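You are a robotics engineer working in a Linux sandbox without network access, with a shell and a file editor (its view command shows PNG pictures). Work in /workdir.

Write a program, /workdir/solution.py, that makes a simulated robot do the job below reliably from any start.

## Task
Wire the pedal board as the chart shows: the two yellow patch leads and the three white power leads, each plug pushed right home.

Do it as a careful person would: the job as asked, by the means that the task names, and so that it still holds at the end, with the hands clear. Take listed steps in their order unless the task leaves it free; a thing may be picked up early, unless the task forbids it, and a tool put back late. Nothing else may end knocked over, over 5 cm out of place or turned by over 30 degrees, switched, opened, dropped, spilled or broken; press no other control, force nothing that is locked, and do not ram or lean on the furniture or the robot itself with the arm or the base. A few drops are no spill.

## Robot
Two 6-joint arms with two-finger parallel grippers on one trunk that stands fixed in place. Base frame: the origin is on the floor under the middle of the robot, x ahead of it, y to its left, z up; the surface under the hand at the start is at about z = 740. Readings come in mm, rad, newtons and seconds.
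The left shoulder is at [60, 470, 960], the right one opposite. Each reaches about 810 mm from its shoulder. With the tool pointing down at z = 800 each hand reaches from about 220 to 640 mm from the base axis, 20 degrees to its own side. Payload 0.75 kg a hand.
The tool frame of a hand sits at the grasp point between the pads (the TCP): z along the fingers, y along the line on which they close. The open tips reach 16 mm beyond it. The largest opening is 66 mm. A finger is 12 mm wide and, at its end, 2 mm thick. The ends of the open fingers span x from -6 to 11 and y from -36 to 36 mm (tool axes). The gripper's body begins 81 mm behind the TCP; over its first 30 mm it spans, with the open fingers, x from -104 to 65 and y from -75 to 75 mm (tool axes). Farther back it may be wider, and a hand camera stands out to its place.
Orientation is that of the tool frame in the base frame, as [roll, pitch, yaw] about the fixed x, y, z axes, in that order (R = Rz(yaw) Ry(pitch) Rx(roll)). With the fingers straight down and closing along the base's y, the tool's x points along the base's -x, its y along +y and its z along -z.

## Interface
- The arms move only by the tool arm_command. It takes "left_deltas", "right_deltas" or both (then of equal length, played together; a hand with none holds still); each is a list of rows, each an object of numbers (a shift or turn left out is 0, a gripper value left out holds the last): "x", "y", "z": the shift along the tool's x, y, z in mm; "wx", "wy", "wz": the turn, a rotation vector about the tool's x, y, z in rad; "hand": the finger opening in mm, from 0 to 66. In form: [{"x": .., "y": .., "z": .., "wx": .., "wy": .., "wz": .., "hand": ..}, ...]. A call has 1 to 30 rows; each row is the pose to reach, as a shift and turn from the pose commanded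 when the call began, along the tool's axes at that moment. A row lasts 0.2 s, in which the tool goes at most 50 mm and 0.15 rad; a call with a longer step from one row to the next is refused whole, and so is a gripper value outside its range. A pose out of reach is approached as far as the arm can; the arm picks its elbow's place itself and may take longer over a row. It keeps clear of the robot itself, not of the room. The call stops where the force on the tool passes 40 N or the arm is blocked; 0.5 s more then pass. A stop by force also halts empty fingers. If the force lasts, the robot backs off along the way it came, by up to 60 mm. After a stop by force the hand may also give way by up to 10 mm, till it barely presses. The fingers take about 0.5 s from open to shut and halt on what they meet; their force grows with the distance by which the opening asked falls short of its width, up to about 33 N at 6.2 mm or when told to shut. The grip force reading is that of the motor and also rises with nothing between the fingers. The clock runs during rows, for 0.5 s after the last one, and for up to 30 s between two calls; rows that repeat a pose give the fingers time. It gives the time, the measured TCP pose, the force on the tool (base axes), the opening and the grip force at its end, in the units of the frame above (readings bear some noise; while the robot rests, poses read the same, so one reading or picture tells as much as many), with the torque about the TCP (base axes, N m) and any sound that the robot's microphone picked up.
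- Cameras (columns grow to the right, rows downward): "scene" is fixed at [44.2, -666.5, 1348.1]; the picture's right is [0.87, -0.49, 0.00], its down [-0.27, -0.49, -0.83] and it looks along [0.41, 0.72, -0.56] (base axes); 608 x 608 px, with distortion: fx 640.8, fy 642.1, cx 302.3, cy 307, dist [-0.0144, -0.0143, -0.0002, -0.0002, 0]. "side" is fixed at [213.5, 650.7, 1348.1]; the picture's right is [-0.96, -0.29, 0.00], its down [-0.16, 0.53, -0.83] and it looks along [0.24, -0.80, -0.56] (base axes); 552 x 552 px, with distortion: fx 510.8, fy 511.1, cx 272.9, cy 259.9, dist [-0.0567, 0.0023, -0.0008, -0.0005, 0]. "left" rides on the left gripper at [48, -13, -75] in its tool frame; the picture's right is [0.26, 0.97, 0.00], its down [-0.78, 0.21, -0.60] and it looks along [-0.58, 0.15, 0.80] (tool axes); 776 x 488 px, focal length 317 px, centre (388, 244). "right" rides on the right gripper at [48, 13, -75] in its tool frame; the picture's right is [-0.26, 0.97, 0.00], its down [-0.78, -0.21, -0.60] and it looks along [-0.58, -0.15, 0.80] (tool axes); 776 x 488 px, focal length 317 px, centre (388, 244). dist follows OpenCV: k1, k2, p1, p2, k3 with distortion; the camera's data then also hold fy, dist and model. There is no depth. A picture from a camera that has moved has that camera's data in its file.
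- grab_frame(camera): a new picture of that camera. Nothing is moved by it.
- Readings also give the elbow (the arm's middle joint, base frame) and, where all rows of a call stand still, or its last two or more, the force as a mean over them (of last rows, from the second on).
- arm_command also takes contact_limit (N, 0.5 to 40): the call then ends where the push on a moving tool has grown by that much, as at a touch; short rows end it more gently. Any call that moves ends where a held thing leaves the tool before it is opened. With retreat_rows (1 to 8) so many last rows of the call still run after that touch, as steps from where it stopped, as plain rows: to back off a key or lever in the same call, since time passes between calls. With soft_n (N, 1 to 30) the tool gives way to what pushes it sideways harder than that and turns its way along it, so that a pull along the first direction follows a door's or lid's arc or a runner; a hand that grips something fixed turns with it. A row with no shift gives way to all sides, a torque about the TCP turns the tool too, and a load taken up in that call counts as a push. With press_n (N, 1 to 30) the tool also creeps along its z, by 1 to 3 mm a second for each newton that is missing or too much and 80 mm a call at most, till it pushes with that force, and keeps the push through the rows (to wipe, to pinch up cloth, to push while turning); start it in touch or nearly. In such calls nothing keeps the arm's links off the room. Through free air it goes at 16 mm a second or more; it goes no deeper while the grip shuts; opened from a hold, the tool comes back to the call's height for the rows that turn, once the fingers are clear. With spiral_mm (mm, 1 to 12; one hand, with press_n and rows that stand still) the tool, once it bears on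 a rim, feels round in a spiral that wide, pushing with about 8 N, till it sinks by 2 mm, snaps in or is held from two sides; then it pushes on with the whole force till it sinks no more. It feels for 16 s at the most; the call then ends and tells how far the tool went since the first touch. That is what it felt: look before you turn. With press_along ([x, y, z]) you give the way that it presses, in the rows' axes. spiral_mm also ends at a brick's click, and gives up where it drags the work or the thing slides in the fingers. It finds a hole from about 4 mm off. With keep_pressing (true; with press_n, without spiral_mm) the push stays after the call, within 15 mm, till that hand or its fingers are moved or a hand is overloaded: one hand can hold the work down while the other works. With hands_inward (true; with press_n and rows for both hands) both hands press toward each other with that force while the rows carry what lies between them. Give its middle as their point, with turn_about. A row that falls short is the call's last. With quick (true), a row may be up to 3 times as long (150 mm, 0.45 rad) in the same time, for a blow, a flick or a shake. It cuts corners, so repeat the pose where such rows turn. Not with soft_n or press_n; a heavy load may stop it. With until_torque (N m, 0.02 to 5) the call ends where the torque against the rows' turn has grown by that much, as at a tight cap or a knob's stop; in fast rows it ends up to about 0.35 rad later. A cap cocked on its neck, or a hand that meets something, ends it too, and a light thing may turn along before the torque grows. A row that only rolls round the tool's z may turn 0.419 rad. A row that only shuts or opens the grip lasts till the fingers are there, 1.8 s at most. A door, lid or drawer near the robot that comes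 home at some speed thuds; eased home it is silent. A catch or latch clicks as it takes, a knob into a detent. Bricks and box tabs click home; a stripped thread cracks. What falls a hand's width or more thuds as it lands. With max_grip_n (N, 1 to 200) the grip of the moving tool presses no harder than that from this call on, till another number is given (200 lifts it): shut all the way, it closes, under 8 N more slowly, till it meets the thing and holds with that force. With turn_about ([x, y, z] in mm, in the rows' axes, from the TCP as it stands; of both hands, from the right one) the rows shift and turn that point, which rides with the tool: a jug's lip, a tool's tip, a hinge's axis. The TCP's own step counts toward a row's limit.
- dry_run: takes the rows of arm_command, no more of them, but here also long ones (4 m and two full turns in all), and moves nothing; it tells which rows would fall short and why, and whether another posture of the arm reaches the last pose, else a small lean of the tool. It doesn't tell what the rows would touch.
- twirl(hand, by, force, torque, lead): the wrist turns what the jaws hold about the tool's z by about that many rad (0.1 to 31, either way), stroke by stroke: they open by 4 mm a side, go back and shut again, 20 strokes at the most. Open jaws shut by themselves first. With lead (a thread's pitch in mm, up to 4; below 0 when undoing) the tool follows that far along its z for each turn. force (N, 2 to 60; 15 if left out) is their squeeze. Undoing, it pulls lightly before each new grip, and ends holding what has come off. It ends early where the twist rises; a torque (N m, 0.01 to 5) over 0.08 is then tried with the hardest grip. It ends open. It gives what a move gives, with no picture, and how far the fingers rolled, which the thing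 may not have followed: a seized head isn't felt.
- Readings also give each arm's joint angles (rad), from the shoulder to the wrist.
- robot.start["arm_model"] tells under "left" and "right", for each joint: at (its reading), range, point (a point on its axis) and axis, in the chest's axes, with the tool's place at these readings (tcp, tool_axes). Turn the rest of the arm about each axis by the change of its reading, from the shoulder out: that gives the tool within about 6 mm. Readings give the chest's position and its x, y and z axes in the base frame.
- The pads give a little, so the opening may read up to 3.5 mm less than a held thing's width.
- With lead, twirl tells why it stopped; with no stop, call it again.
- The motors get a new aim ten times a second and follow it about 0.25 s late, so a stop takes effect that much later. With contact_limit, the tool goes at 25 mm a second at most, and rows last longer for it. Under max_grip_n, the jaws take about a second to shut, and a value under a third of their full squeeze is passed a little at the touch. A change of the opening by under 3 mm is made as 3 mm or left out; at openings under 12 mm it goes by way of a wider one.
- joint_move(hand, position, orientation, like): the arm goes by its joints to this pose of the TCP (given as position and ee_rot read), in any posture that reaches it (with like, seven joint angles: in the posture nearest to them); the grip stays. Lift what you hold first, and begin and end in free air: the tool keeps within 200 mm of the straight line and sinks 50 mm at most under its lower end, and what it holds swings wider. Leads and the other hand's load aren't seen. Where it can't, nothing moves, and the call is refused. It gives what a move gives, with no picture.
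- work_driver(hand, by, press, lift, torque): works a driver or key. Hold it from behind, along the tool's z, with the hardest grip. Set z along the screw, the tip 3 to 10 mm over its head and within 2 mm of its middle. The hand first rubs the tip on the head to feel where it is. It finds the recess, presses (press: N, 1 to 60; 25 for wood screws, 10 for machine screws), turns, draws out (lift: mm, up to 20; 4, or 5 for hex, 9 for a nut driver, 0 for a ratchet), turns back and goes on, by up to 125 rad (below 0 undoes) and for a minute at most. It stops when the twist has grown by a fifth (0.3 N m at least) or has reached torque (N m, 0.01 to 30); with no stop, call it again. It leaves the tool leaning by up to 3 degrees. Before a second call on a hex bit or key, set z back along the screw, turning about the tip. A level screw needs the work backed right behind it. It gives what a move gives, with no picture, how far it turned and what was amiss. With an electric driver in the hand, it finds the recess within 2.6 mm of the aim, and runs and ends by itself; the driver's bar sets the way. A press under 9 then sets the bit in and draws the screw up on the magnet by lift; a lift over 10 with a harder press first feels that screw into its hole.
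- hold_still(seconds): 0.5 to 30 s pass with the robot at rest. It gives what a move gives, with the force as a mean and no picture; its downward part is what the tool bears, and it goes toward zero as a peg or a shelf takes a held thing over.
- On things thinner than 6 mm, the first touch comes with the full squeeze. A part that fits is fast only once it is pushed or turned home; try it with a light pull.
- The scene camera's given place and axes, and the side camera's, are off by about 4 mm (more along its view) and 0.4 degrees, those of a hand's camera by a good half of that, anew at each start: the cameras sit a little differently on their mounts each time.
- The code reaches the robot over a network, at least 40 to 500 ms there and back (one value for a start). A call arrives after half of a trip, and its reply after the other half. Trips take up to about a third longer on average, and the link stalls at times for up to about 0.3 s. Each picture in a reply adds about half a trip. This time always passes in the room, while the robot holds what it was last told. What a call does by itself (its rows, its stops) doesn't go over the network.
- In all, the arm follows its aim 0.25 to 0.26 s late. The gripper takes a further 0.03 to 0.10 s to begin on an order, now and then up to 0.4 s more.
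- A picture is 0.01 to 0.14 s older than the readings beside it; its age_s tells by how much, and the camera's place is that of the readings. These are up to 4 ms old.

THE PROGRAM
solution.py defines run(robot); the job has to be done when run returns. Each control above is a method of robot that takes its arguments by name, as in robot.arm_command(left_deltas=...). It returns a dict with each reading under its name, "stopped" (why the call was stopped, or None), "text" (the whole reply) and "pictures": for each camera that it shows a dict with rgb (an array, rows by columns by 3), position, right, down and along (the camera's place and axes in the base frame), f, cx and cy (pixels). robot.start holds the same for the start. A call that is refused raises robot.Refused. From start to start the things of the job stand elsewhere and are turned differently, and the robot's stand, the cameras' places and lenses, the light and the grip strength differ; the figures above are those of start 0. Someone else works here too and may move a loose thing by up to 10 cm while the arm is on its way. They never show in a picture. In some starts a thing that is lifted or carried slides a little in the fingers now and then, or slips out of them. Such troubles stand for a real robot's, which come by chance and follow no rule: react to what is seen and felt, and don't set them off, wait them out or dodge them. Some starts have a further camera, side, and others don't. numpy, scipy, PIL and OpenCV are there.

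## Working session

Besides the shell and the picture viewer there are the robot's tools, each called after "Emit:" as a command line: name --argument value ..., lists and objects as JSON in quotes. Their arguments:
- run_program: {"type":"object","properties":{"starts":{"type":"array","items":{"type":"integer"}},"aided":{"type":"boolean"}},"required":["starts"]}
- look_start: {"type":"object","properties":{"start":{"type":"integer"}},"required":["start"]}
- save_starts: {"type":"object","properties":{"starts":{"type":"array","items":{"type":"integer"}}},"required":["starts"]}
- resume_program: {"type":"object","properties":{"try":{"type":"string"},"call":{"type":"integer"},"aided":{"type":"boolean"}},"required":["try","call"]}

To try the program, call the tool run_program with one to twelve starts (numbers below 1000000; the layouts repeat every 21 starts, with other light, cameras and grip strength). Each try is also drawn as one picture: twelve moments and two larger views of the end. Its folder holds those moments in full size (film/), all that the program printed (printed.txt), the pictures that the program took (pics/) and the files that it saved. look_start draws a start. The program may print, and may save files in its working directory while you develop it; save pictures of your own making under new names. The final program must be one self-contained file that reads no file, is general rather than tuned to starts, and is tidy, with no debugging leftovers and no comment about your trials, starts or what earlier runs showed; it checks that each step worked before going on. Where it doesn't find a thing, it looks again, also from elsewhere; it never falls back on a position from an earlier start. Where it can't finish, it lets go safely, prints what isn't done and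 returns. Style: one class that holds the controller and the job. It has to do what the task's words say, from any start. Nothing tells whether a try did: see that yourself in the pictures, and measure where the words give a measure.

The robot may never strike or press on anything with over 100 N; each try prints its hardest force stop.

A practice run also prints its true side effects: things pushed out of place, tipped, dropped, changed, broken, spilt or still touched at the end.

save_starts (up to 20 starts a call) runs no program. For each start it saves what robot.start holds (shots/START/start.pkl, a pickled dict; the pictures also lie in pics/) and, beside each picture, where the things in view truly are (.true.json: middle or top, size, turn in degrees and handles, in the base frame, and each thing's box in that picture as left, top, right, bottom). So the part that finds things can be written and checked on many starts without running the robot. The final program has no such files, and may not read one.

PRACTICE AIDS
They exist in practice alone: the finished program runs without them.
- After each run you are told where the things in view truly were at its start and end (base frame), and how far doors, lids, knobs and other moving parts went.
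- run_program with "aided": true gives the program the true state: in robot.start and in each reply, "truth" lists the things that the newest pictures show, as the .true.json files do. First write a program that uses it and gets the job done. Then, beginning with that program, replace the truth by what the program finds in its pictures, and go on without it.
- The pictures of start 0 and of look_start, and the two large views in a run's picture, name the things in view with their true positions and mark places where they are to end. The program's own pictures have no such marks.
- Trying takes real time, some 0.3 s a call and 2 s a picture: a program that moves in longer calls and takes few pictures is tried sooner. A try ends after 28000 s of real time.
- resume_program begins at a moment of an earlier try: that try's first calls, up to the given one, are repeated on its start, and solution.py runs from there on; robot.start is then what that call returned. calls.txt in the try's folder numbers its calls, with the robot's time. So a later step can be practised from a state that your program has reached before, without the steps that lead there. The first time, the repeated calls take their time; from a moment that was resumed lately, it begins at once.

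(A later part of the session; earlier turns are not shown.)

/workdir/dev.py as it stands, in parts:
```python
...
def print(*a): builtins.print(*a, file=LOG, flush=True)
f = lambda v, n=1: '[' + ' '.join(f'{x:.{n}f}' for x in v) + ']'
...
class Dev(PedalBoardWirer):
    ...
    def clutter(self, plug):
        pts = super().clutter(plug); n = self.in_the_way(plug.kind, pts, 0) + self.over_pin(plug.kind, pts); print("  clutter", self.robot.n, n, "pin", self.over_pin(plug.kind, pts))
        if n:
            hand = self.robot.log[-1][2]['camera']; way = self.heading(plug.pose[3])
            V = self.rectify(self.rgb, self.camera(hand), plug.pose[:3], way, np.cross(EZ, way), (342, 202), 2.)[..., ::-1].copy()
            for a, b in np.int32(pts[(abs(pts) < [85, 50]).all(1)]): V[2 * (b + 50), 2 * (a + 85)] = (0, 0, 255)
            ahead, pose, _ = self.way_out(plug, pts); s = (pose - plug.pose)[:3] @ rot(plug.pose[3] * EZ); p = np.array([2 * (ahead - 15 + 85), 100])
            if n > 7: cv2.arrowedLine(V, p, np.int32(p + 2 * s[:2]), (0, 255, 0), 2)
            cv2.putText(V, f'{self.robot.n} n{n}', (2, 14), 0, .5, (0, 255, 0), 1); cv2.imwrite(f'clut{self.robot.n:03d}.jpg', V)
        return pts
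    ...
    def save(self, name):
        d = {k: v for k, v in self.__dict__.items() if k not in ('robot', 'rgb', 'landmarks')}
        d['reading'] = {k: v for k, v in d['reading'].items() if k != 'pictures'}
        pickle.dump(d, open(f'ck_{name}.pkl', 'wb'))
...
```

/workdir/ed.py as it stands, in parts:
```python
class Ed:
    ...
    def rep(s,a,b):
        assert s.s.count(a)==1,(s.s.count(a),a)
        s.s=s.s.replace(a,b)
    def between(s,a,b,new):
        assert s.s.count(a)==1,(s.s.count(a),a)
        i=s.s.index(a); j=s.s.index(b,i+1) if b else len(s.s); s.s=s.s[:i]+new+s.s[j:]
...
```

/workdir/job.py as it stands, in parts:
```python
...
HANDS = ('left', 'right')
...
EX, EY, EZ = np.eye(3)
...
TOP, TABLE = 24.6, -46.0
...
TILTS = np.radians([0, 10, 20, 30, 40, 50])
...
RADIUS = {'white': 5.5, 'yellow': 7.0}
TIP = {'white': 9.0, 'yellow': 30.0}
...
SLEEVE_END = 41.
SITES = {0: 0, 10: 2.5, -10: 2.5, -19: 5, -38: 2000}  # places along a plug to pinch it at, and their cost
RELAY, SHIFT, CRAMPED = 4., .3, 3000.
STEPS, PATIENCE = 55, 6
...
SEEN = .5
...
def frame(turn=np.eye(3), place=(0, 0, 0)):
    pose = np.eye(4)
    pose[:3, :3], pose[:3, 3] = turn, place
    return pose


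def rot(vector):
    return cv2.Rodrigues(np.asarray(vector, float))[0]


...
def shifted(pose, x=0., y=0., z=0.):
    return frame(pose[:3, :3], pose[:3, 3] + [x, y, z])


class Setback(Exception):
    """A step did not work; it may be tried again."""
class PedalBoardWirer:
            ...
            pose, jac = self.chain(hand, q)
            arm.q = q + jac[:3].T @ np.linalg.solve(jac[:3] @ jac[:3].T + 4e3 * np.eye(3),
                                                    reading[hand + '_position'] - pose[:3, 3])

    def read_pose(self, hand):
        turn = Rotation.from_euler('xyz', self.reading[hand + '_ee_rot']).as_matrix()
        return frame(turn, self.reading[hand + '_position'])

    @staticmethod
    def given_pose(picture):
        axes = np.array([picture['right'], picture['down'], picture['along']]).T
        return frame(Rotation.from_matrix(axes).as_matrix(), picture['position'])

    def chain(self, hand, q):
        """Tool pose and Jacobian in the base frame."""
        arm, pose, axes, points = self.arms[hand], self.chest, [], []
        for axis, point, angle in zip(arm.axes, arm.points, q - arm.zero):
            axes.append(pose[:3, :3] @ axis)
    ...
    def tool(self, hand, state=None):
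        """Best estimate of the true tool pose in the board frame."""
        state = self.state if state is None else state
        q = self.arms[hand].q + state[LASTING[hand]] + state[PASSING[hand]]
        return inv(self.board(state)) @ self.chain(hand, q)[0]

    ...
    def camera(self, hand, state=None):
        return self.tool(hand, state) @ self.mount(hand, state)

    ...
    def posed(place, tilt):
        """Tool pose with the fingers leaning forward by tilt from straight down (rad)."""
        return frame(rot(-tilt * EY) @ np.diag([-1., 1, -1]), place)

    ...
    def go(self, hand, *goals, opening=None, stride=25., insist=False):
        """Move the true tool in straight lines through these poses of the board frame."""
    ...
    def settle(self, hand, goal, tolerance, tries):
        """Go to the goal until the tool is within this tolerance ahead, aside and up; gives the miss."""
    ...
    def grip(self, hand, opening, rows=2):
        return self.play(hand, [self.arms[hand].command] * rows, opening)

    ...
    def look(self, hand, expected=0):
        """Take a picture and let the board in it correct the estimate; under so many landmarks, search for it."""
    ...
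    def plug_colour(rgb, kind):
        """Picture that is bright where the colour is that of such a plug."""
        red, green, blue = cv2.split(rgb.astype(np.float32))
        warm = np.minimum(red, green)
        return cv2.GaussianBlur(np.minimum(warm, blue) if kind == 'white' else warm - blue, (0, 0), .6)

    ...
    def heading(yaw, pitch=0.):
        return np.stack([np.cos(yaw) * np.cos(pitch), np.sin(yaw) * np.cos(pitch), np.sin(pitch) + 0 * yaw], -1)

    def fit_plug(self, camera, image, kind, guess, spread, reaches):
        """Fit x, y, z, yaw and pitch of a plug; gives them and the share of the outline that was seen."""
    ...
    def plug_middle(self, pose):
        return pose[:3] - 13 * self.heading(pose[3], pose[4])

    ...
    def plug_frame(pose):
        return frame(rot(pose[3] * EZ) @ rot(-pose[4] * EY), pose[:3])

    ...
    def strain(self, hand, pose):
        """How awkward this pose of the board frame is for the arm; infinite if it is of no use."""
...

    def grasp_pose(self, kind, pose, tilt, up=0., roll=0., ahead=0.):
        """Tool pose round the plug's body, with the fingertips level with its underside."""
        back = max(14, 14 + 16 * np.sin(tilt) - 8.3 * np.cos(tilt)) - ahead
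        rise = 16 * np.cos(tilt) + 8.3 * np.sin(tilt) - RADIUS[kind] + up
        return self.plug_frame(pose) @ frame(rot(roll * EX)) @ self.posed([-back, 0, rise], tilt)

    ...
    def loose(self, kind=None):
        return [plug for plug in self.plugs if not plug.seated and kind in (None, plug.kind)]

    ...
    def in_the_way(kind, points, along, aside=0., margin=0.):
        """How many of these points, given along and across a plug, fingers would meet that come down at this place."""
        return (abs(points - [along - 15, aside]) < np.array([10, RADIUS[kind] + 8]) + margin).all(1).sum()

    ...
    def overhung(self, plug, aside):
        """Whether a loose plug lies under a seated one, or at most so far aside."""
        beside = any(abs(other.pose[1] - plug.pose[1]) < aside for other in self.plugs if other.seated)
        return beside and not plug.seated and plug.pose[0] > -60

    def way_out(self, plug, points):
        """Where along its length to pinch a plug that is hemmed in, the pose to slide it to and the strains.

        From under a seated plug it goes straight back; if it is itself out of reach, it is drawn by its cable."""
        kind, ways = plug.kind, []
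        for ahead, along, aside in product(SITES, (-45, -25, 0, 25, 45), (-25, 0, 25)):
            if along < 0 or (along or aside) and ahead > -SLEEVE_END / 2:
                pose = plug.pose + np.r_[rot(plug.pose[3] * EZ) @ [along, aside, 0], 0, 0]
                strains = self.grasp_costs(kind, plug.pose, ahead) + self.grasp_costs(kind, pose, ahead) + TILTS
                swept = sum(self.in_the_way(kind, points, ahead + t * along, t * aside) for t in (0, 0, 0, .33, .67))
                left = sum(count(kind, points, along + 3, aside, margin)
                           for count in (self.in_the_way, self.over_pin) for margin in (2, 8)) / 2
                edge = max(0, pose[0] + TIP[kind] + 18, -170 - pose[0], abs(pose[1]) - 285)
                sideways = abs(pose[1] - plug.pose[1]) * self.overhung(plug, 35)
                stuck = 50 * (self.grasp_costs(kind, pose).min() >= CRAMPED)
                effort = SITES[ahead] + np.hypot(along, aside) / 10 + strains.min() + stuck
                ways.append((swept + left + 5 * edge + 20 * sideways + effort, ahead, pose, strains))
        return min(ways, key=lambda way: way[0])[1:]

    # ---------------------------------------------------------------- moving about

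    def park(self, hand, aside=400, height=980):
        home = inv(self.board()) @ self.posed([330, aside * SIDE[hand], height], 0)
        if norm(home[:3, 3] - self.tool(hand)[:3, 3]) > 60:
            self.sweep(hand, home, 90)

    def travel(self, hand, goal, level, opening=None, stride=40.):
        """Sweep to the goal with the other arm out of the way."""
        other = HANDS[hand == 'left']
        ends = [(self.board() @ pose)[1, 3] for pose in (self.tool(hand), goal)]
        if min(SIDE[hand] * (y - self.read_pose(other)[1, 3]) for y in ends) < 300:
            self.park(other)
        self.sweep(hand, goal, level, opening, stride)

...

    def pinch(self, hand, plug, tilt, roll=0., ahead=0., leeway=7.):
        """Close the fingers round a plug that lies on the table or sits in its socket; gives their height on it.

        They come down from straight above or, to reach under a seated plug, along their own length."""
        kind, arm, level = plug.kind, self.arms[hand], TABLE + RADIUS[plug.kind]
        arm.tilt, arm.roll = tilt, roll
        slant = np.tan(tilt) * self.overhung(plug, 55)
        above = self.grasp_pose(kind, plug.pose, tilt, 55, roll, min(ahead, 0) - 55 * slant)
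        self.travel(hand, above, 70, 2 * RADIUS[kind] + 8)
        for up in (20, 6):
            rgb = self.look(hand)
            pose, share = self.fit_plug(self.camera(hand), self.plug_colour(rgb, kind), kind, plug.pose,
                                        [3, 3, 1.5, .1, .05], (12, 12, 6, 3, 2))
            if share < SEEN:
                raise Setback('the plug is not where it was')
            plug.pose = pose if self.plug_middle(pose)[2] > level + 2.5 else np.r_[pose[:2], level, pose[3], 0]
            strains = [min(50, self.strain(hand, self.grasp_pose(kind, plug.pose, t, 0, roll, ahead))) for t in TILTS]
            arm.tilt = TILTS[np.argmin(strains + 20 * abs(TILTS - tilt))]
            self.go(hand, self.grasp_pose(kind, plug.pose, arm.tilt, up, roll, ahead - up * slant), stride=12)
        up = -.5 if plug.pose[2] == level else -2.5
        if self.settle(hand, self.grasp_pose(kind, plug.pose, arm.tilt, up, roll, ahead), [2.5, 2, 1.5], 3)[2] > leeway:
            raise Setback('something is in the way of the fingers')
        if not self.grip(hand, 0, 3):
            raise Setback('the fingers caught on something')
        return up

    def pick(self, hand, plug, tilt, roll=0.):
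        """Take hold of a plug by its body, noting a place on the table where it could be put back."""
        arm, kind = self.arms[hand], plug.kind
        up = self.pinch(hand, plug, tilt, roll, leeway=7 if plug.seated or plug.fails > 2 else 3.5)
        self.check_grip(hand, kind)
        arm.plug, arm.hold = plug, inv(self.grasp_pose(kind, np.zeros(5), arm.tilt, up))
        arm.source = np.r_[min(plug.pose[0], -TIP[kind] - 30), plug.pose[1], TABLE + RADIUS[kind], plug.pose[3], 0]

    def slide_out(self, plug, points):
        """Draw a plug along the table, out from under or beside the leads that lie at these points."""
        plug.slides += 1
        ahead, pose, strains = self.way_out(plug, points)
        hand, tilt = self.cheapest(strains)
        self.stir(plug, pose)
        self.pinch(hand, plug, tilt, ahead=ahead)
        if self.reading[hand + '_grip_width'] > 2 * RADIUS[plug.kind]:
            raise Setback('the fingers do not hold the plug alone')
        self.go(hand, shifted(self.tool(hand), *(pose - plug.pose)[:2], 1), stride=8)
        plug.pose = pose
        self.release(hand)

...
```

View /workdir/tmp/m.png

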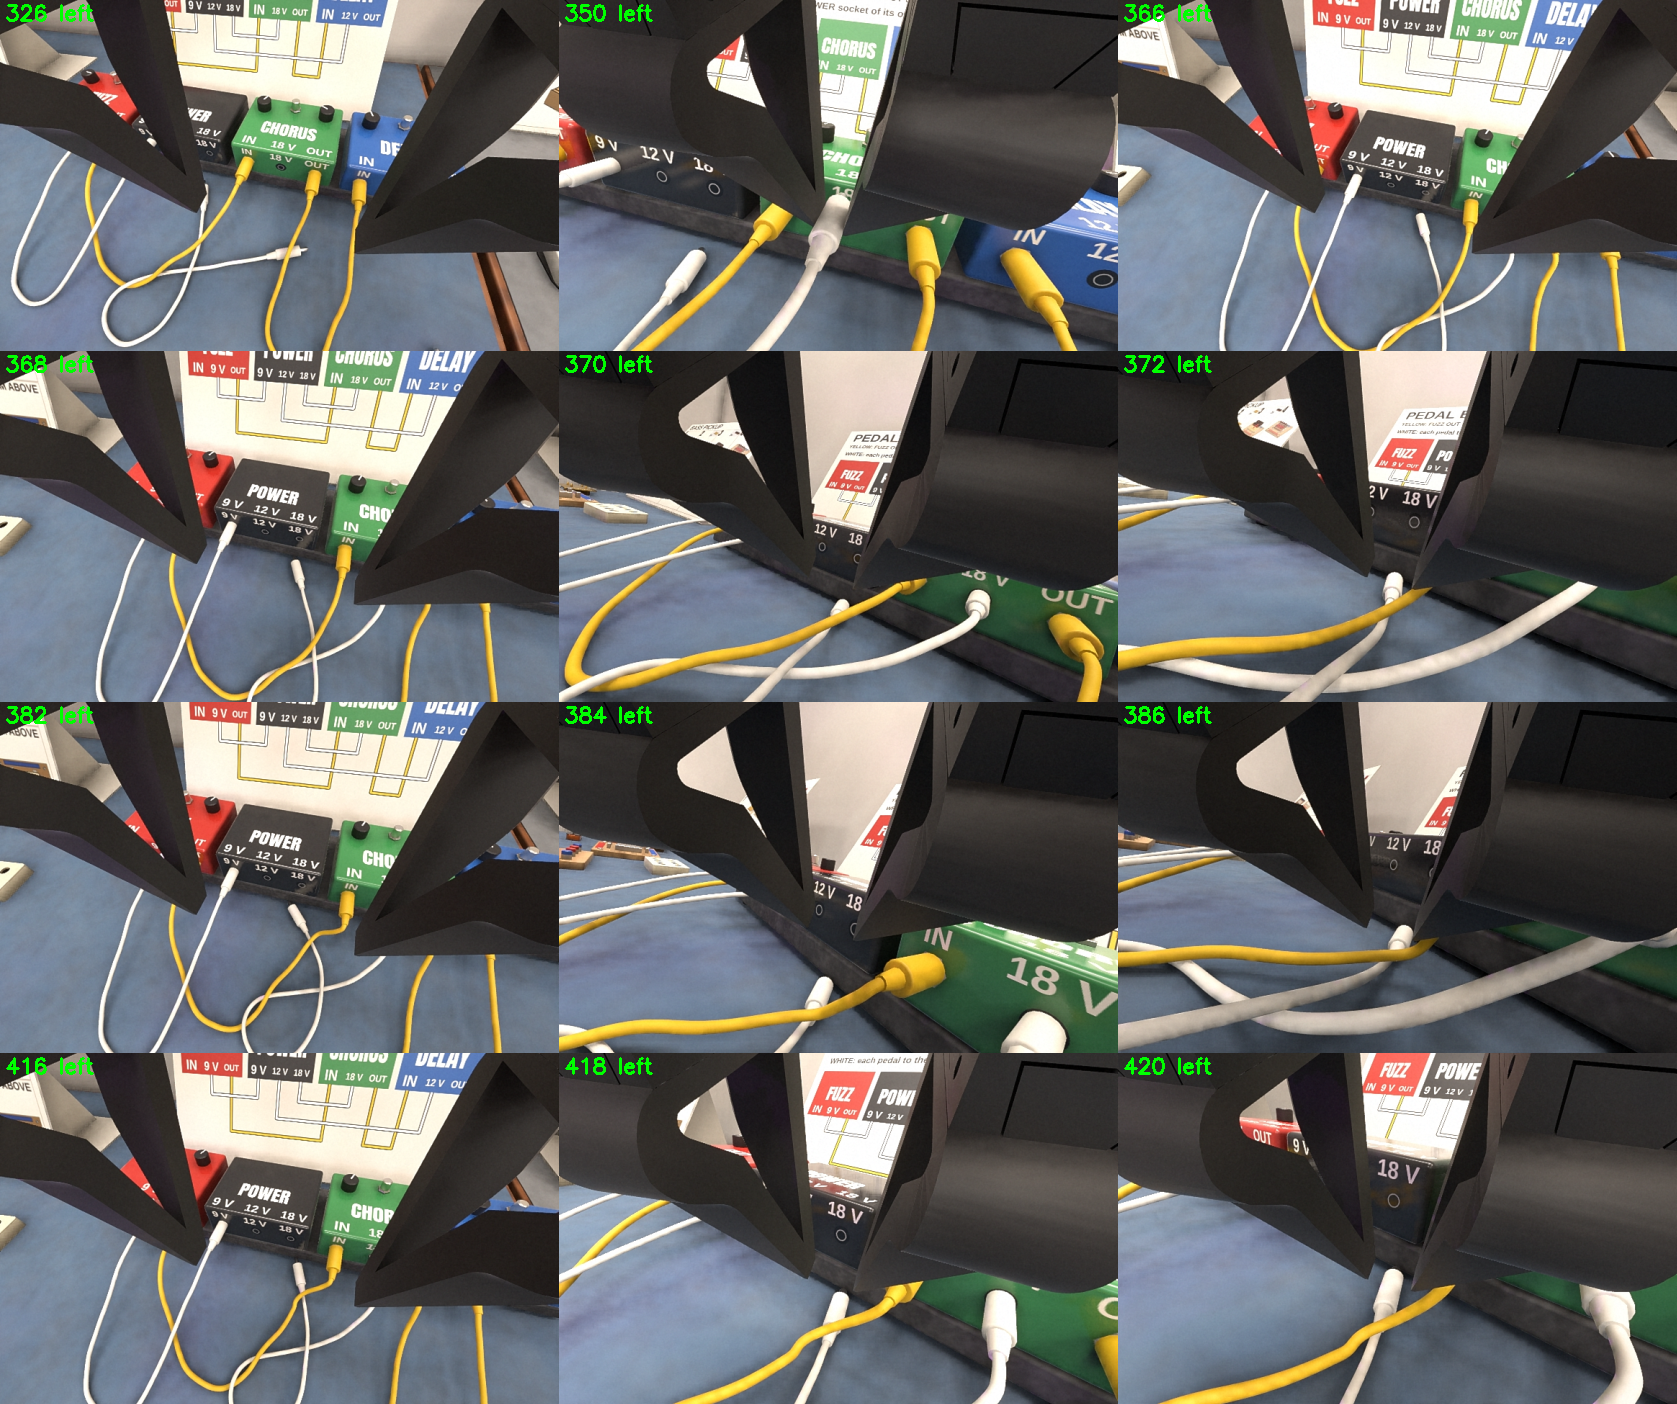

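```bash
cd /workdir && cat ed.py && cat exp3.py && cat > e15.py <<'EOF'
from ed import Ed
e = Ed('job.py')
e.rep("""RELAY, SHIFT, CRAMPED""", """SKEWS = np.radians([0, -25, 25, -45, 45])  # turns of the fingers against a plug that is only to be slid
RELAY, SHIFT, CRAMPED""")
e.between("    def grasp_pose(", "    @staticmethod\n    def cheapest", '''    def grasp_pose(self, kind, pose, tilt, up=0., roll=0., ahead=0., skew=0.):
        """Tool pose round the plug's body, with the fingertips level with its underside."""
        back = max(0, 16 * np.sin(tilt) - 8.3 * np.cos(tilt))
        rise = 16 * np.cos(tilt) + 8.3 * np.sin(tilt) - RADIUS[kind] + up
        site = frame(rot(skew * EZ) @ rot(roll * EX), (ahead - 14) * EX)
        return self.plug_frame(pose) @ site @ self.posed([-back, 0, rise], tilt)

    @staticmethod
    def opening(kind, skew):
        return 2 * RADIUS[kind] + 8 + 25 * skew ** 2

    def cramped(self, pose, opening):
        """The cost of the fingers, which widen toward the hand, bearing on a seated plug or on its sleeve."""
        points = [(x, plug.pose[1], 0, 1) for plug in self.plugs if plug.seated for x in range(-52, 0, 5)]
        points = np.reshape(points, (-1, 4)).T
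        x, y, z, _ = inv(pose) @ points
        touched = (z < 16) & (abs(x - 1) < 16 - .27 * z) & (abs(y) < 16.5 + opening / 2 - .42 * z)
        return np.where(points[0] < -35, 2, CRAMPED)[touched].max(initial=0)

    def grasp_costs(self, kind, pose, ahead=0., skew=0.):
        """Strain for each hand (rows) and tilt (columns) of holding a plug in this pose."""
        poses = [self.grasp_pose(kind, pose, tilt, ahead=ahead, skew=skew) for tilt in TILTS]
        strains = np.array([[self.strain(hand, grasp) for grasp in poses] for hand in HANDS])
        return strains + [self.cramped(grasp, self.opening(kind, skew)) for grasp in poses]

''')
e.between("    def way_out(", "    # ---------------------------------------------------------------- moving about", '''    def way_out(self, plug, points):
        """Where and how far askew to pinch a plug that is hemmed in, the pose to slide it to and the strains.

        From under a seated plug it goes straight back; if it is itself out of reach, it is drawn by its cable."""
        kind, ways = plug.kind, []
        for ahead, skew in product(SITES, SKEWS):
            start = self.grasp_costs(kind, plug.pose, ahead, skew) + TILTS
            swing = (14 - ahead) * (self.heading(plug.pose[3] + skew) - self.heading(plug.pose[3]))
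            for along, aside in product((-45, -25, 0, 25, 45), (-25, 0, 25)):
                if along >= 0 and not ((along or aside) and ahead > -SLEEVE_END / 2):
                    continue
                shift = rot(plug.pose[3] * EZ) @ [along, aside, 0]
                pose = plug.pose + np.r_[shift + swing, skew, 0]
                strains = start + self.grasp_costs(kind, pose, ahead)
                swept = sum(self.in_the_way(kind, points, ahead + t * along, t * aside) for t in (0, 0, 0, .33, .67))
                left = sum(count(kind, points, along + 3, aside, margin)
                           for count in (self.in_the_way, self.over_pin) for margin in (2, 8)) / 2
                edge = max(0, pose[0] + TIP[kind] + 18, -170 - pose[0], abs(pose[1]) - 285)
                sideways = abs(shift[1]) * self.overhung(plug, 35)
                stuck = 50 * (self.grasp_costs(kind, pose).min() >= CRAMPED)
                effort = SITES[ahead] + 7 * abs(skew) + norm(shift) / 10 + strains.min() + stuck
                ways.append((swept + left + 5 * edge + 20 * sideways + effort, (ahead, skew), shift, pose, strains))
        return min(ways, key=lambda way: way[0])[1:]

''')
e.between("    def pinch(", "    def pick(", '''    def pinch(self, hand, plug, tilt, roll=0., ahead=0., skew=0., leeway=7.):
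        """Close the fingers round a plug that lies on the table or sits in its socket; gives their height on it.

        They come down from straight above or, to reach under a seated plug, along their own length."""
        def over(tilt, up, back=0.):
            pose = self.grasp_pose(kind, plug.pose, tilt, up, roll, ahead, skew)
            return shifted(pose, *-(back + slant * max(0, up)) * self.heading(plug.pose[3] + skew))

        kind, arm, level = plug.kind, self.arms[hand], TABLE + RADIUS[plug.kind]
        arm.tilt, arm.roll, slant = tilt, roll, np.tan(tilt) * self.overhung(plug, 55)
        self.travel(hand, over(tilt, 55, max(0, ahead)), 70, self.opening(kind, skew))
        for up in (20, 6):
            rgb = self.look(hand)
            pose, share = self.fit_plug(self.camera(hand), self.plug_colour(rgb, kind), kind, plug.pose,
                                        [3, 3, 1.5, .1, .05], (12, 12, 6, 3, 2))
            if share < SEEN:
                raise Setback('the plug is not where it was')
            plug.pose = pose if self.plug_middle(pose)[2] > level + 2.5 else np.r_[pose[:2], level, pose[3], 0]
            strains = [min(50, self.strain(hand, over(other, 0))) for other in TILTS]
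            arm.tilt = TILTS[np.argmin(strains + 20 * abs(TILTS - tilt))]
            self.go(hand, over(arm.tilt, up), stride=12)
        up = -.5 if plug.pose[2] == level else -2.5
        if self.settle(hand, over(arm.tilt, up), [2.5, 2, 1.5], 3)[2] > leeway:
            self.go(hand, over(arm.tilt, 55), stride=12)
            raise Setback('something is in the way of the fingers')
        if not self.grip(hand, 0, 3):
            raise Setback('the fingers caught on something')
        return up

''')
e.rep("""        ahead, pose, strains = self.way_out(plug, points)
""", """        (ahead, skew), shift, pose, strains = self.way_out(plug, points)
""")
e.rep("""self.pinch(hand, plug, tilt, ahead=ahead)""", """self.pinch(hand, plug, tilt, ahead=ahead, skew=skew)""")
e.rep("""> 2 * RADIUS[plug.kind]:
""", """> self.opening(plug.kind, skew) - 8:
""")
e.rep("""shifted(self.tool(hand), *(pose - plug.pose)[:2], 1)""", """shifted(self.tool(hand), *shift + EZ)""")
e.save()
d = Ed('dev.py')
d.rep("""ahead, pose, _ = self.way_out(plug, pts); s = (pose - plug.pose)[:3] @ rot(plug.pose[3] * EZ); p = np.array([2 * (ahead - 15 + 85), 100])
            if n > 7: cv2.arrowedLine(V, p, np.int32(p + 2 * s[:2]), (0, 255, 0), 2)
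            cv2""", """cv2""")
d.rep("""    def slide_out(self, plug, points):
        ahead, pose, _ = self.way_out(plug, points); print(f'! SLIDE {self.robot.n} {plug.socket} site {ahead} by', f((pose - plug.pose)[:2], 0)); return super().slide_out(plug, points)
""", """    def way_out(self, plug, points):
        t = time.process_time(); out = super().way_out(plug, points); (ahead, skew), shift, pose, st = out
        print(f'! SLIDE {self.robot.n} {plug.socket} at', f([plug.pose[0], plug.pose[1], np.degrees(plug.pose[3])], 0), f'site {ahead} skew {np.degrees(skew):.0f} by', f(shift[:2], 0), f'tilt {10 * (st.argmin() % 6)} strain {st.min():.1f} cpu {time.process_time() - t:.1f}'); return out
""")
d.save()
EOF
python3 e15.py && python3 -m pyflakes job.py 2>/dev/null; awk 'length>120' job.py; ls runs/037_start557/ck_*; grep -n "^WIRE\|^! S\|^Setb" runs/036_start413/log.txt | tail -22 | cut -c1-150
```

```text
class Ed:
    def __init__(s,f='job.py'): s.f=f; s.s=open(f).read()
    def rep(s,a,b):
        assert s.s.count(a)==1,(s.s.count(a),a)
        s.s=s.s.replace(a,b)
    def between(s,a,b,new):
        assert s.s.count(a)==1,(s.s.count(a),a)
        i=s.s.index(a); j=s.s.index(b,i+1) if b else len(s.s); s.s=s.s[:i]+new+s.s[j:]
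    def save(s): open(s.f,'w').write(s.s)
def experiment(robot):
    Dev.load(robot, '033_start221', 484).run()
runs/037_start557/ck_101.pkl
runs/037_start557/ck_139.pkl
runs/037_start557/ck_154.pkl
runs/037_start557/ck_188.pkl
runs/037_start557/ck_229.pkl
runs/037_start557/ck_268.pkl
runs/037_start557/ck_29.pkl
runs/037_start557/ck_297.pkl
runs/037_start557/ck_324.pkl
runs/037_start557/ck_338.pkl
runs/037_start557/ck_366.pkl
runs/037_start557/ck_380.pkl
runs/037_start557/ck_394.pkl
runs/037_start557/ck_414.pkl
runs/037_start557/ck_428.pkl
runs/037_start557/ck_460.pkl
runs/037_start557/ck_492.pkl
runs/037_start557/ck_50.pkl
runs/037_start557/ck_508.pkl
runs/037_start557/ck_524.pkl
runs/037_start557/ck_540.pkl
runs/037_start557/ck_561.pkl
runs/037_start557/ck_587.pkl
runs/037_start557/ck_67.pkl
runs/037_start557/ck_83.pkl
784:! SETBACK 541 ['wire', 'wire', 'slide_out', 'slide_out', 'cheapest']
785:Setback: the plug is out of reach
788:WIRE 541 CHORUS 18 V -65.0 real 1828
792:! SLIDE 543 CHORUS 18 V site 0 by [-40 32]
793:! SETBACK 543 ['wire', 'wire', 'slide_out', 'slide_out', 'cheapest']
794:Setback: the plug is out of reach
797:WIRE 543 POWER 18 V 25.0 real 1839
801:! SLIDE 545 POWER 18 V site 0 by [12 -50]
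802:! SETBACK 545 ['wire', 'wire', 'slide_out', 'slide_out', 'cheapest']
803:Setback: the plug is out of reach
806:WIRE 545 POWER 18 V 25.0 real 1846
810:! SLIDE 547 POWER 18 V site 0 by [12 -50]
811:! SETBACK 547 ['wire', 'wire', 'slide_out', 'slide_out', 'cheapest']
812:Setback: the plug is out of reach
815:WIRE 547 POWER 18 V 25.0 real 1853
819:! SLIDE 549 POWER 18 V site 0 by [12 -50]
820:! SETBACK 549 ['wire', 'wire', 'slide_out', 'slide_out', 'cheapest']
821:Setback: the plug is out of reach
824:WIRE 549 CHORUS 18 V -65.0 real 1859
828:! SLIDE 551 CHORUS 18 V site 0 by [-40 32]
829:! SETBACK 551 ['wire', 'wire', 'slide_out', 'slide_out', 'cheapest']
830:Setback: the plug is out of reach
```

```bash
cd /workdir && cat > t557.py <<'EOF'
import pickle, glob, time, sys, re
from job import *
np.set_printoptions(precision=1, suppress=True, linewidth=200)
def load(p):
    j = PedalBoardWirer.__new__(PedalBoardWirer); j.__dict__.update(pickle.load(open(p,'rb'))); return j
def show(p):
    j = load(p); print(p)
    for plug in j.loose():
        g = j.grasp_costs(plug.kind, plug.pose).min()
        if g > 1.9:
            pose = plug.pose
            over = [(x, o.pose[1]) for o in j.plugs if o.seated for x in np.arange(-50, 0, .3)]
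            over = (np.reshape(over, (-1, 2)) - pose[:2]) @ rot(pose[3] * EZ)[:2, :2]
            t = time.time(); (a, s), shift, q, st = j.way_out(plug, over)
            print('  ', plug.socket, pose[:2], round(np.degrees(pose[3])), 'g', round(g, 1), '-> site', a, round(np.degrees(s)), shift[:2], q[:2], round(np.degrees(q[3])), 'tilt', st.argmin() % 6 * 10, round(st.min(), 1), round(time.time() - t, 1))
for p in ['runs/037_start557/ck_366.pkl', 'runs/037_start557/ck_380.pkl', 'runs/037_start557/ck_414.pkl', 'runs/037_start557/ck_492.pkl']: show(p)
for s in (413, 434, 203):
    c = sorted(glob.glob(f'runs/036_start{s}/ck_*.pkl'), key=lambda p: int(re.findall(r'ck_(\d+)', p)[0]))
    for p in c[-1:] if s != 434 else c[-8:]: show(p)
EOF
python3 t557.py; grep -n "^WIRE\|^! SL\|^Setb\|loose" runs/036_start413/log.txt | sed -n '14,60p' | cut -c1-170
```

```text
runs/037_start557/ck_366.pkl
   POWER 18 V [-7.6 26.2] 26 g 3000.0 -> site 0 -25 [-33.4  11.6] [-39.6  31.9] 1 tilt 10 0.2 5.3
runs/037_start557/ck_380.pkl
   POWER 18 V [-7.3 33.3] 41 g 3000.1 -> site 0 -45 [-35.3   2.6] [-39.2  25.7] -4 tilt 20 0.3 4.3
runs/037_start557/ck_414.pkl
   POWER 18 V [-7.7 13.5] 22 g 3000.0 -> site 0 -25 [-32.6  13.7] [-39.3  21.3] -3 tilt 50 2.9 3.6
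runs/037_start557/ck_492.pkl
   POWER 18 V [-7.7 13.4] 24 g 3000.0 -> site -19 0 [-33.   12.8] [-40.6  26.2] 24 tilt 50 2.9 3.7
runs/036_start413/ck_549.pkl
   POWER 18 V [-24.9  46.4] 75 g inf -> site 10 -45 [-24.1   6.5] [-46.6  51. ] 30 tilt 40 2.7 3.5
   CHORUS 18 V [ -12.3 -171.2] 292 g inf -> site -38 45 [-32.6  13.6] [ -16.7 -129.5] 337 tilt 50 3.6 3.5
runs/036_start434/ck_441.pkl
   POWER 18 V [-23.9  29.5] 42 g 3000.0 -> site 0 -25 [-16.6  18.7] [-37.6  42.9] 17 tilt 10 2.2 6.0
runs/036_start434/ck_457.pkl
   POWER 18 V [-14.5  26.9] 41 g 3000.0 -> site 10 -45 [-16.4  18.9] [-29.9  42.8] -4 tilt 20 0.3 5.7
runs/036_start434/ck_473.pkl
   POWER 18 V [-38.8  18.5] 35 g 2.0 -> site 0 0 [-14.5  20.4] [-53.3  38.9] 35 tilt 0 2.0 4.6
runs/036_start434/ck_487.pkl
   POWER 18 V [-30.6  30.9] 38 g 2.0 -> site 0 0 [-15.5  19.6] [-46.1  50.6] 38 tilt 10 2.2 3.4
runs/036_start434/ck_513.pkl
runs/036_start434/ck_534.pkl
runs/036_start434/ck_563.pkl
runs/036_start434/ck_590.pkl
runs/036_start203/ck_542.pkl
   POWER 18 V [-9.3 38.8] 122 g inf -> site 0 0 [ 45.  -25.1] [35.6 13.7] 122 tilt 0 inf 3.6
   CHORUS 18 V [ -11.7 -177.1] 284 g inf -> site -19 45 [-24.3  -6.1] [ -15.7 -168.1] 329 tilt 40 3003.8 3.7
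241:! SLIDE 224 CHORUS IN site 0 by [-27 22]
255:  loose y[-114 94 41]>155 y[-76 -2 13]>-25 w[-19 48 73]>25 w[-11 -170 291]>-65 w[-72 -247 29]>65 w[-48 -289 29]>-195 w[-129 198 346]>195 w[-141 152 346]>105
257:WIRE 243 CHORUS IN -25.0 real 812
291:  loose y[-117 93 56]>155 w[-19 48 74]>25 w[-10 -169 292]>-65 w[-72 -247 29]>65 w[-49 -289 28]>-195 w[-130 197 347]>195 w[-141 150 347]>105
293:WIRE 282 FUZZ OUT 155.0 real 899
338:  loose w[-24 46 75]>25 w[-12 -171 293]>-65 w[-72 -250 29]>65 w[-49 -289 28]>-195 w[-138 193 348]>195 w[-148 146 348]>105
340:WIRE 326 POWER 18 V 25.0 real 992
344:! SLIDE 328 POWER 18 V site 0 by [13 -50]
346:Setback: the plug is out of reach
347:  loose w[-24 46 75]>25 w[-12 -171 293]>-65 w[-72 -250 29]>65 w[-49 -289 28]>-195 w[-138 193 348]>195 w[-148 146 348]>105
349:WIRE 328 POWER 18 V 25.0 real 1004
353:! SLIDE 330 POWER 18 V site 0 by [12 -50]
355:Setback: the plug is out of reach
356:  loose w[-24 46 75]>25 w[-12 -171 293]>-65 w[-72 -250 29]>65 w[-49 -289 28]>-195 w[-138 193 348]>195 w[-148 146 348]>105
358:WIRE 330 POWER 18 V 25.0 real 1019
362:! SLIDE 332 POWER 18 V site 0 by [12 -50]
364:Setback: the plug is out of reach
365:  loose w[-24 46 75]>25 w[-12 -171 293]>-65 w[-72 -250 29]>65 w[-49 -289 28]>-195 w[-138 193 348]>195 w[-148 146 348]>105
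367:WIRE 332 POWER 9 V 105.0 real 1040
392:  loose w[-24 46 75]>25 w[-12 -171 293]>-65 w[-72 -250 29]>65 w[-49 -289 28]>-195 w[-122 221 46]>195
394:WIRE 360 FUZZ 9 V 195.0 real 1117
419:  loose w[-24 46 75]>25 w[-12 -171 293]>-65 w[-72 -250 29]>65 w[-49 -289 28]>-195
421:WIRE 389 CHORUS 18 V -65.0 real 1180
425:! SLIDE 391 CHORUS 18 V site 0 by [-40 32]
427:Setback: the plug is out of reach
428:  loose w[-24 46 75]>25 w[-12 -172 292]>-65 w[-72 -250 29]>65 w[-49 -289 28]>-195
430:WIRE 391 CHORUS 18 V -65.0 real 1192
434:! SLIDE 393 CHORUS 18 V site 0 by [-41 32]
436:Setback: the plug is out of reach
437:  loose w[-24 46 75]>25 w[-12 -171 293]>-65 w[-72 -250 29]>65 w[-49 -289 28]>-195
439:WIRE 393 CHORUS 18 V -65.0 real 1210
443:! SLIDE 395 CHORUS 18 V site 0 by [-40 32]
445:Setback: the plug is out of reach
446:  loose w[-24 46 75]>25 w[-12 -171 292]>-65 w[-72 -250 29]>65 w[-49 -289 28]>-195
448:WIRE 395 POWER 18 V 25.0 real 1219
452:! SLIDE 397 POWER 18 V site 0 by [13 -50]
454:Setback: the plug is out of reach
455:  loose w[-25 46 75]>25 w[-12 -171 292]>-65 w[-72 -250 29]>65 w[-49 -289 28]>-195
457:WIRE 397 POWER 18 V 25.0 real 1227
461:! SLIDE 399 POWER 18 V site 0 by [12 -50]
463:Setback: the plug is out of reach
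464:  loose w[-25 46 75]>25 w[-12 -171 292]>-65 w[-72 -250 29]>65 w[-49 -289 28]>-195
466:WIRE 399 POWER 18 V 25.0 real 1233
470:! SLIDE 401 POWER 18 V site 0 by [12 -50]
472:Setback: the plug is out of reach
473:  loose w[-25 46 75]>25 w[-12 -171 292]>-65 w[-72 -250 29]>65 w[-49 -289 28]>-195
475:WIRE 401 CHORUS 18 V -65.0 real 1242
```

```bash
cd /workdir && printf "def experiment(robot):\n    Dev.load(robot, '037_start557', 366).run()\n" > exp3.py && cat job.py dev.py exp3.py > solution.py
```

```text
(no output)
```

Emit:
resume_program --try "037_start557" --call 366

```text
start 557: the program ran to its end; ended at 1040 s after 202 calls; force stops 2, the hardest at 40 N; side effects: none; picture: runs/038_start557/film.png
truly, at the start (base frame, mm): yellow patch lead middle [322.0, 215.0, 745.0]; yellow patch plug middle [429.0, 247.0, 747.0], turned 97.0 degrees; yellow patch plug middle [435.0, 212.0, 747.0], turned 98.0 degrees; yellow patch lead middle [259.0, -16.0, 744.0]; yellow patch plug middle [351.0, 52.0, 747.0], turned 115.0 degrees; yellow patch plug middle [370.0, 7.0, 747.0], turned 111.0 degrees; white power lead middle [349.0, 317.0, 742.0]; white power plug middle [458.0, 346.0, 745.0], turned 92.0 degrees; white power plug middle [460.0, 298.0, 745.0], turned 92.0 degrees; white power lead middle [291.0, 208.0, 743.0]; white power plug middle [396.0, 170.0, 746.0], turned 59.0 degrees; white power plug middle [370.0, 126.0, 745.0], turned 59.0 degrees; white power lead middle [293.0, -56.0, 742.0]; white power plug middle [406.0, -46.0, 745.0], turned 84.0 degrees; white power plug middle [400.0, -94.0, 745.0], turned 82.0 degrees; pedal board middle [580.0, 103.0, 782.0], turned -93.0 degrees
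truly, at the end (base frame, mm): yellow patch lead middle [440.0, 176.0, 759.0]; yellow patch plug middle [531.0, 261.0, 786.0], turned 87.0 degrees; yellow patch plug middle [521.0, 81.0, 786.0], turned 86.0 degrees; yellow patch lead middle [411.0, -11.0, 761.0]; yellow patch plug middle [517.0, 1.0, 786.0], turned 87.0 degrees; yellow patch plug middle [514.0, -49.0, 786.0], turned 87.0 degrees; white power lead middle [413.0, 260.0, 764.0]; white power plug middle [523.0, 301.0, 786.0], turned 87.0 degrees; white power plug middle [518.0, 211.0, 786.0], turned 87.0 degrees; white power lead middle [424.0, 114.0, 763.0]; white power plug middle [513.0, 131.0, 787.0], turned -92.0 degrees; white power plug middle [509.0, 42.0, 786.0], turned -93.0 degrees; white power lead middle [423.0, 48.0, 770.0]; white power plug middle [516.0, 171.0, 786.0], turned 87.0 degrees; white power plug middle [501.0, -88.0, 786.0], turned 86.0 degrees; white rewound pickup middle [490.0, -263.0, 749.0], turned -6.0 degrees
truly, parts that move: brown flat box left front ear turns from 90 (shut) to 0 (open) degrees: -0 at the start, -0 to -0 on the way, -0 at the end
```

```bash
cd /workdir; grep -v "^      F\|^     fit\|^    look\|^! TEXT\|^      at" runs/038_start557/log.txt | cut -c1-170 | head -60
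```

```text
  loose w[-8 26 26]>25 w[-138 -233 332]>65 w[-148 -280 330]>-195
  forecast 0.40 now 0.10
WIRE 366 POWER 18 V 25.0 real 1
  clutter 368 0 pin 0
! SLIDE 368 POWER 18 V at [-8 26 25] site 0 skew -25 by [-23 -11] tilt 50 strain 0.9 cpu 6.4
     seen w[-12 14 21]1.00/179 | gaps y155:-0.3 y-25:-0.2 y-105:-0.1 y-155:0.1 w-65:0.0 w195:0.0 w105:-0.3
  loose w[-12 14 21]>25 w[-138 -233 332]>65 w[-148 -280 330]>-195
  forecast 0.87 now 0.58
WIRE 382 POWER 18 V 25.0 real 62
  clutter 384 0 pin 0
! SLIDE 384 POWER 18 V at [-12 14 21] site -10 skew 0 by [-32 14] tilt 50 strain 2.9 cpu 6.5
     seen w[-8 10 24]1.00/193 | gaps y155:-0.3 y-25:-0.2 y-105:-0.1 y-155:0.1 w-65:0.0 w195:0.0 w105:-0.0
  loose w[-8 10 24]>25 w[-138 -233 332]>65 w[-148 -280 330]>-195
  forecast 1.18 now 0.88
WIRE 398 POWER 18 V 25.0 real 157
  clutter 400 0 pin 0
! SLIDE 400 POWER 18 V at [-8 10 24] site 0 skew -45 by [-33 13] tilt 40 strain 4.2 cpu 3.3
! STOP 409 stopped in row 1 (left hand): the force on the tool passed its limit at 40 N (the readings are from after the stop); the commanded pose is now the measured one
! SETBACK 409 ['advance', 'wire', 'wire', 'slide_out', 'pinch']
Setback: the fingers caught on something
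     seen w[-9 -3 5]0.98/173 w[-13 127 176]0.66/144 | gaps y155:-0.3 y-25:0.1 y-105:-0.1 y-155:0.1 w-65:0.0 w195:0.0 w105:-0.2
  loose w[-9 -3 5]>25 w[-138 -233 332]>65 w[-148 -280 330]>-195
  forecast 2.35 now 2.05
WIRE 414 POWER 18 V 25.0 real 219
  clutter 416 9 pin 0
 PICK 416 left tilt 20 at [-9 -3 4]
! STOP 419 stopped in row 4 (left hand): the force on the tool passed its limit at 40 N (the readings are from after the stop); the commanded pose is now the measured one
   picked 33.9 pitch 0 tilt 20 419 [-33.5 -7.6 5.7]  F [0.6 -0.6 4.7] w 16.5 0.1
! SETBACK 419 ['pick', 'pick', 'pinch', 'go', 'go']
Setback: stopped in row 4 (left hand): the force on the tool passed its limit at 40 N (the readings are from after the stop); the commanded pose is now the measured one
     seen w[-9 -3 6]0.98/162 | gaps y155:-0.3 y-25:0.3 y-105:-0.1 y-155:0.1 w-65:0.1 w195:0.0 w105:-0.2
  loose w[-9 -3 6]>25 w[-138 -233 332]>65 w[-148 -280 330]>-195
  forecast 2.38 now 2.08
WIRE 424 POWER 18 V 25.0 real 247
  clutter 426 3 pin 0
! SLIDE 426 POWER 18 V at [-9 -3 6] site 0 skew -25 by [-25 -3] tilt 50 strain 3.0 cpu 3.5
     seen w[-14 -14 -1]0.89/160 | gaps y155:-0.3 y-25:-0.0 y-105:-0.1 y-155:0.1 w-65:0.1 w195:0.0 w105:-0.2
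  loose w[-14 -14 -1]>25 w[-138 -233 332]>65 w[-148 -280 330]>-195
  forecast 2.97 now 2.67
WIRE 440 POWER 18 V 25.0 real 335
  clutter 442 158 pin 0
! SLIDE 442 POWER 18 V at [-14 -14 -1] site -19 skew 0 by [-45 1] tilt 50 strain 0.9 cpu 3.4
! SETBACK 444 ['advance', 'wire', 'wire', 'slide_out', 'pinch']
Setback: the plug is not where it was
     seen w[-14 -14 -1]0.89/163 | gaps y155:-0.3 y-25:-0.0 y-105:-0.1 y-155:0.1 w-65:0.1 w195:0.0 w105:-0.2
  loose w[-14 -14 -1]>25 w[-138 -233 332]>65 w[-148 -280 330]>-195
  forecast 2.97 now 0.07
WIRE 448 POWER 12 V 65.0 real 370
  clutter 451 0 pin 0
 PICK 451 left tilt 40 at [-139 -235 332]
   picked 0.7 pitch 0 tilt 40 459 [-155.8 -227.4 -27.7]  F [-3.6 4.5 2.6] w 9.9 24.7
 PUSH True snap True n 7 max 16 roll 0 q [0.71 0.65 1.70 -1.09 0.50 1.66] 476 [9.3 -0.3 0.3] [0.0 0.0] F [-5.6 2.1 1.5] w 9.9 25.2
     seen w[-13 -15 -1]0.89/159 | gaps y155:-0.3 y-25:0.3 y-105:-0.1 y-155:0.3 w-65:0.1 w195:0.0 w105:-0.2 w65:-0.0
     seen w[-161 -237 273]0.98/159 | gaps y155:-0.3 y-25:0.3 y-105:-0.1 y-155:0.3 w-65:0.1 w195:0.0 w105:-0.2 w65:-0.0
  loose w[-13 -15 -1]>25 w[-161 -237 273]>-195
  forecast 3.03 now 0.35
WIRE 483 DELAY 12 V -195.0 real 498
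  clutter 485 0 pin 0
 PICK 485 right tilt 30 at [-161 -237 273]
   picked -1.7 pitch 0 tilt 30 494 [-162.2 -225.0 -29.6]  F [-3.2 -7.1 6.1] w 9.9 25.0
```

```bash
cd /workdir && python3 - <<'EOF'
import pickle, numpy as np
np.set_printoptions(precision=1, suppress=True, linewidth=200)
L = pickle.load(open('runs/038_start557/log.pkl','rb'))
for n, name, kw, out in L:
    if name == 'arm_command' and (372 <= n <= 380 or 388<=n<=396 or 404 <= n <= 410 or 430<=n<=438):
        g = out.get('go')
        print(n, 'w', out['left_grip_width'], out['left_grasp_force'], 'F', np.array(out['left_contact_force']), *( (g['tool'][:3,3], 'miss', g['miss'][:3]) if g else ()))
EOF
sed -n '/^WIRE 483/,$p' runs/038_start557/log.txt | grep -v "^      F\|^     fit\|^    look\|^! TEXT\|^      at" | cut -c1-150 | tail -22
cat rp.py | head -30
```

```text
373 w 23.5 0.1 F [-3.   3.2  3. ] [-36.3  19.5 -24.1] miss [-1.  -0.7 -0.7]
374 w 23.5 0.1 F [-8.3  5.7  9.3] [-30.4  17.  -28.8] miss [-2.2 -3.   1. ]
375 w 23.3 0.0 F [-7.6  5.8  7.9] [-30.   16.5 -28.9] miss [-1.8 -3.5  1. ]
376 w 23.5 0.0 F [-4.8  3.2  6.1] [-29.9  16.5 -28.8] miss [-1.8 -3.5  1. ]
377 w 14.3 25.1 F [-10.3   5.5   8.4]
378 w 9.5 25.4 F [ 3.  -3.2 -4. ] [-47.1   8.9 -26.6] miss [4.9 0.8 1.3]
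379 w 20.2 0.0 F [ 3.1 -2.3 -3. ]
380 w 20.5 0.1 F [ 1.  -2.9 -3.2] [-49.3   4.9  64.2] miss [-1.9 -4.9  4.2]
389 w 17.6 0.1 F [-11.8   7.8  10.3] [-50.4 -10.7 -19.4] miss [-7.4 -7.8  4. ]
390 w 17.2 0.0 F [-15.9   9.1  14.1] [-46.1 -13.5 -22.4] miss [ -9.6 -13.8   7.4]
391 w 16.7 0.1 F [-16.4   8.1  14.9] [-44.9 -14.7 -23.3] miss [ -8.4 -14.9   6.6]
392 w 17.2 0.0 F [-12.7   3.5  17.4] [-45.3 -14.  -24.4] miss [ -8.8 -14.3   5.5]
393 w 0.0 18.7 F [-6.9 -0.2 12.9]
394 w 0.0 18.2 F [ 2.8 -4.7 -1.3] [-72.6  -4.2 -17.5] miss [ 4.3 -3.6  6.6]
395 w 20.0 0.0 F [ 2.6 -4.5 -1.9]
396 w 20.0 0.0 F [ 2.4 -2.6 -2.5] [-75.1  -6.7  60.4] miss [-0.8 -4.2  0.4]
405 w 33.9 0.0 F [-3.9  3.2  1.8] [-26.3  10.  -25.5] miss [ 0.3  2.8 -3.5]
406 w 33.0 0.0 F [-17.9  15.1  15.3] [-25.5   7.5 -28.4] miss [-3.5  2.2  0.1]
407 w 32.8 0.1 F [-22.7  19.1  18.1] [-25.2   7.2 -28.5] miss [-3.2  1.9  0. ]
408 w 32.6 0.0 F [-23.5  19.   19.8] [-25.1   7.  -28.6] miss [-3.1  1.7 -0.1]
409 w 13.0 0.1 F [-2.9  2.4  3.8]
410 w 21.6 0.0 F [-3.8  3.3  4.8]
431 w 24.0 0.1 F [-3.7  2.4  3.1] [-37.7  -1.6 -22. ] miss [-0.9 -1.7  1.4]
432 w 23.5 0.0 F [-10.1   8.   10.8] [-31.6  -8.  -25.5] miss [-1.6 -5.8  4.4]
433 w 23.8 0.0 F [-5.3  4.2 11.4] [-31.5  -7.8 -26. ] miss [-1.5 -5.6  3.9]
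434 w 23.8 0.1 F [-5.9  2.3 11.5] [-31.5  -7.6 -26.9] miss [-1.5 -5.4  3. ]
435 w 9.5 25.4 F [-3.2  1.  10.6]
436 w 9.5 25.1 F [ 4.5 -1.9 -1.9] [-52.9  -8.3 -22.2] miss [5.  3.2 4.5]
437 w 20.2 0.1 F [ 4.4 -2.2 -1.6]
438 w 20.5 0.0 F [ 1.6 -0.9 -2.8] [-59.5 -12.   54.3] miss [-6.8 -4.7 -5.7]
 PICK 485 right tilt 30 at [-161 -237 273]
   picked -1.7 pitch 0 tilt 30 494 [-162.2 -225.0 -29.6]  F [-3.2 -7.1 6.1] w 9.9 25.0
 PUSH True snap True n 7 max 13 roll 0 q [0.85 0.81 1.31 -0.65 0.79 1.37] 510 [9.3 -0.4 0.0] [-0.3 0.3] F [-9.1 -9.1 6.3] w 9.9 24.4
     seen w[-13 -15 -0]0.86/152 | gaps y155:-0.3 y-25:0.2 y-105:-0.1 y-155:0.3 w-65:0.2 w195:0.0 w105:-0.2 w65:-0.2 w-195:0.0
  loose w[-13 -15 -0]>25
  forecast 2.87 now 2.87
WIRE 515 POWER 18 V 25.0 real 621
  clutter 517 158 pin 0
! SLIDE 517 POWER 18 V at [-13 -15 -0] site -19 skew 0 by [-45 0] tilt 50 strain 0.9 cpu 3.8
     seen w[-39 -21 355]0.98/194 | gaps y155:-0.3 y-25:0.2 y-105:-0.1 y-155:0.3 w-65:0.2 w195:0.0 w105:-0.2 w65:-0.1 w-195:0.0
  loose w[-39 -21 355]>25
  forecast 3.85 now 3.85
WIRE 531 POWER 18 V 25.0 real 704
  clutter 533 38 pin 0
 PICK 533 left tilt 40 at [-39 -21 354]
   picked 1.1 pitch 0 tilt 40 540 [-57.2 -20.5 -27.3]  F [-2.4 2.9 1.5] w 9.5 25.6
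 PUSH True snap True n 8 max 16 roll 0 q [0.78 0.71 1.56 -0.90 0.59 1.51] 556 [8.9 -0.1 0.2] [0.4 -0.2] F [-9.5 4.1 5.2] w 9.5 24.4
     seen | gaps y-155:0.3 w-195:-0.1
     seen | gaps y-25:0.4 y-105:-0.0 y-155:0.3 w25:-0.1 w-65:0.0 w-195:-0.1
     seen | gaps y155:0.3 y-25:0.4 y-105:-0.0 y-155:0.3 w25:-0.2 w-65:0.0 w195:0.2 w105:0.0 w65:-0.1 w-195:-0.1
INSPECT 566 y155:0.3 y-25:0.4 y-105:-0.0 y-155:0.3 w25:-0.2 w-65:0.0 w195:0.2 w105:0.0 w65:-0.1 w-195:-0.1
END real 832 calls 568
import pickle,glob,numpy as np,cv2,os,json
np.set_printoptions(linewidth=200,suppress=True,precision=2)
def looks(run,s=None):
    run=glob.glob(f'/workdir/runs/{run:03d}_start{"*" if s is None else s}')[0]
    log=pickle.load(open(run+'/log.pkl','rb'));files=[f for f in sorted(glob.glob(run+'/pics/*.png'),key=lambda f:int(os.path.basename(f).split('_')[0])) if not os.path.basename(f).startswith('000')]
    G=[l for l in log if l[1]=='grab_frame'];files=files[-len(G):]
    return {l[0]:dict(l[3].get('est',{}),file=f,truth=l[3].get('truth'),cam=l[2]['camera']) for l,f in zip(G,files)}
def rgb(l): return np.ascontiguousarray(cv2.imread(l['file'])[...,::-1])
def blank(cls,s=0):
    class R: start=pickle.load(open(f'/workdir/shots/{s}/start.pkl','rb'))
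    return cls(R())
```

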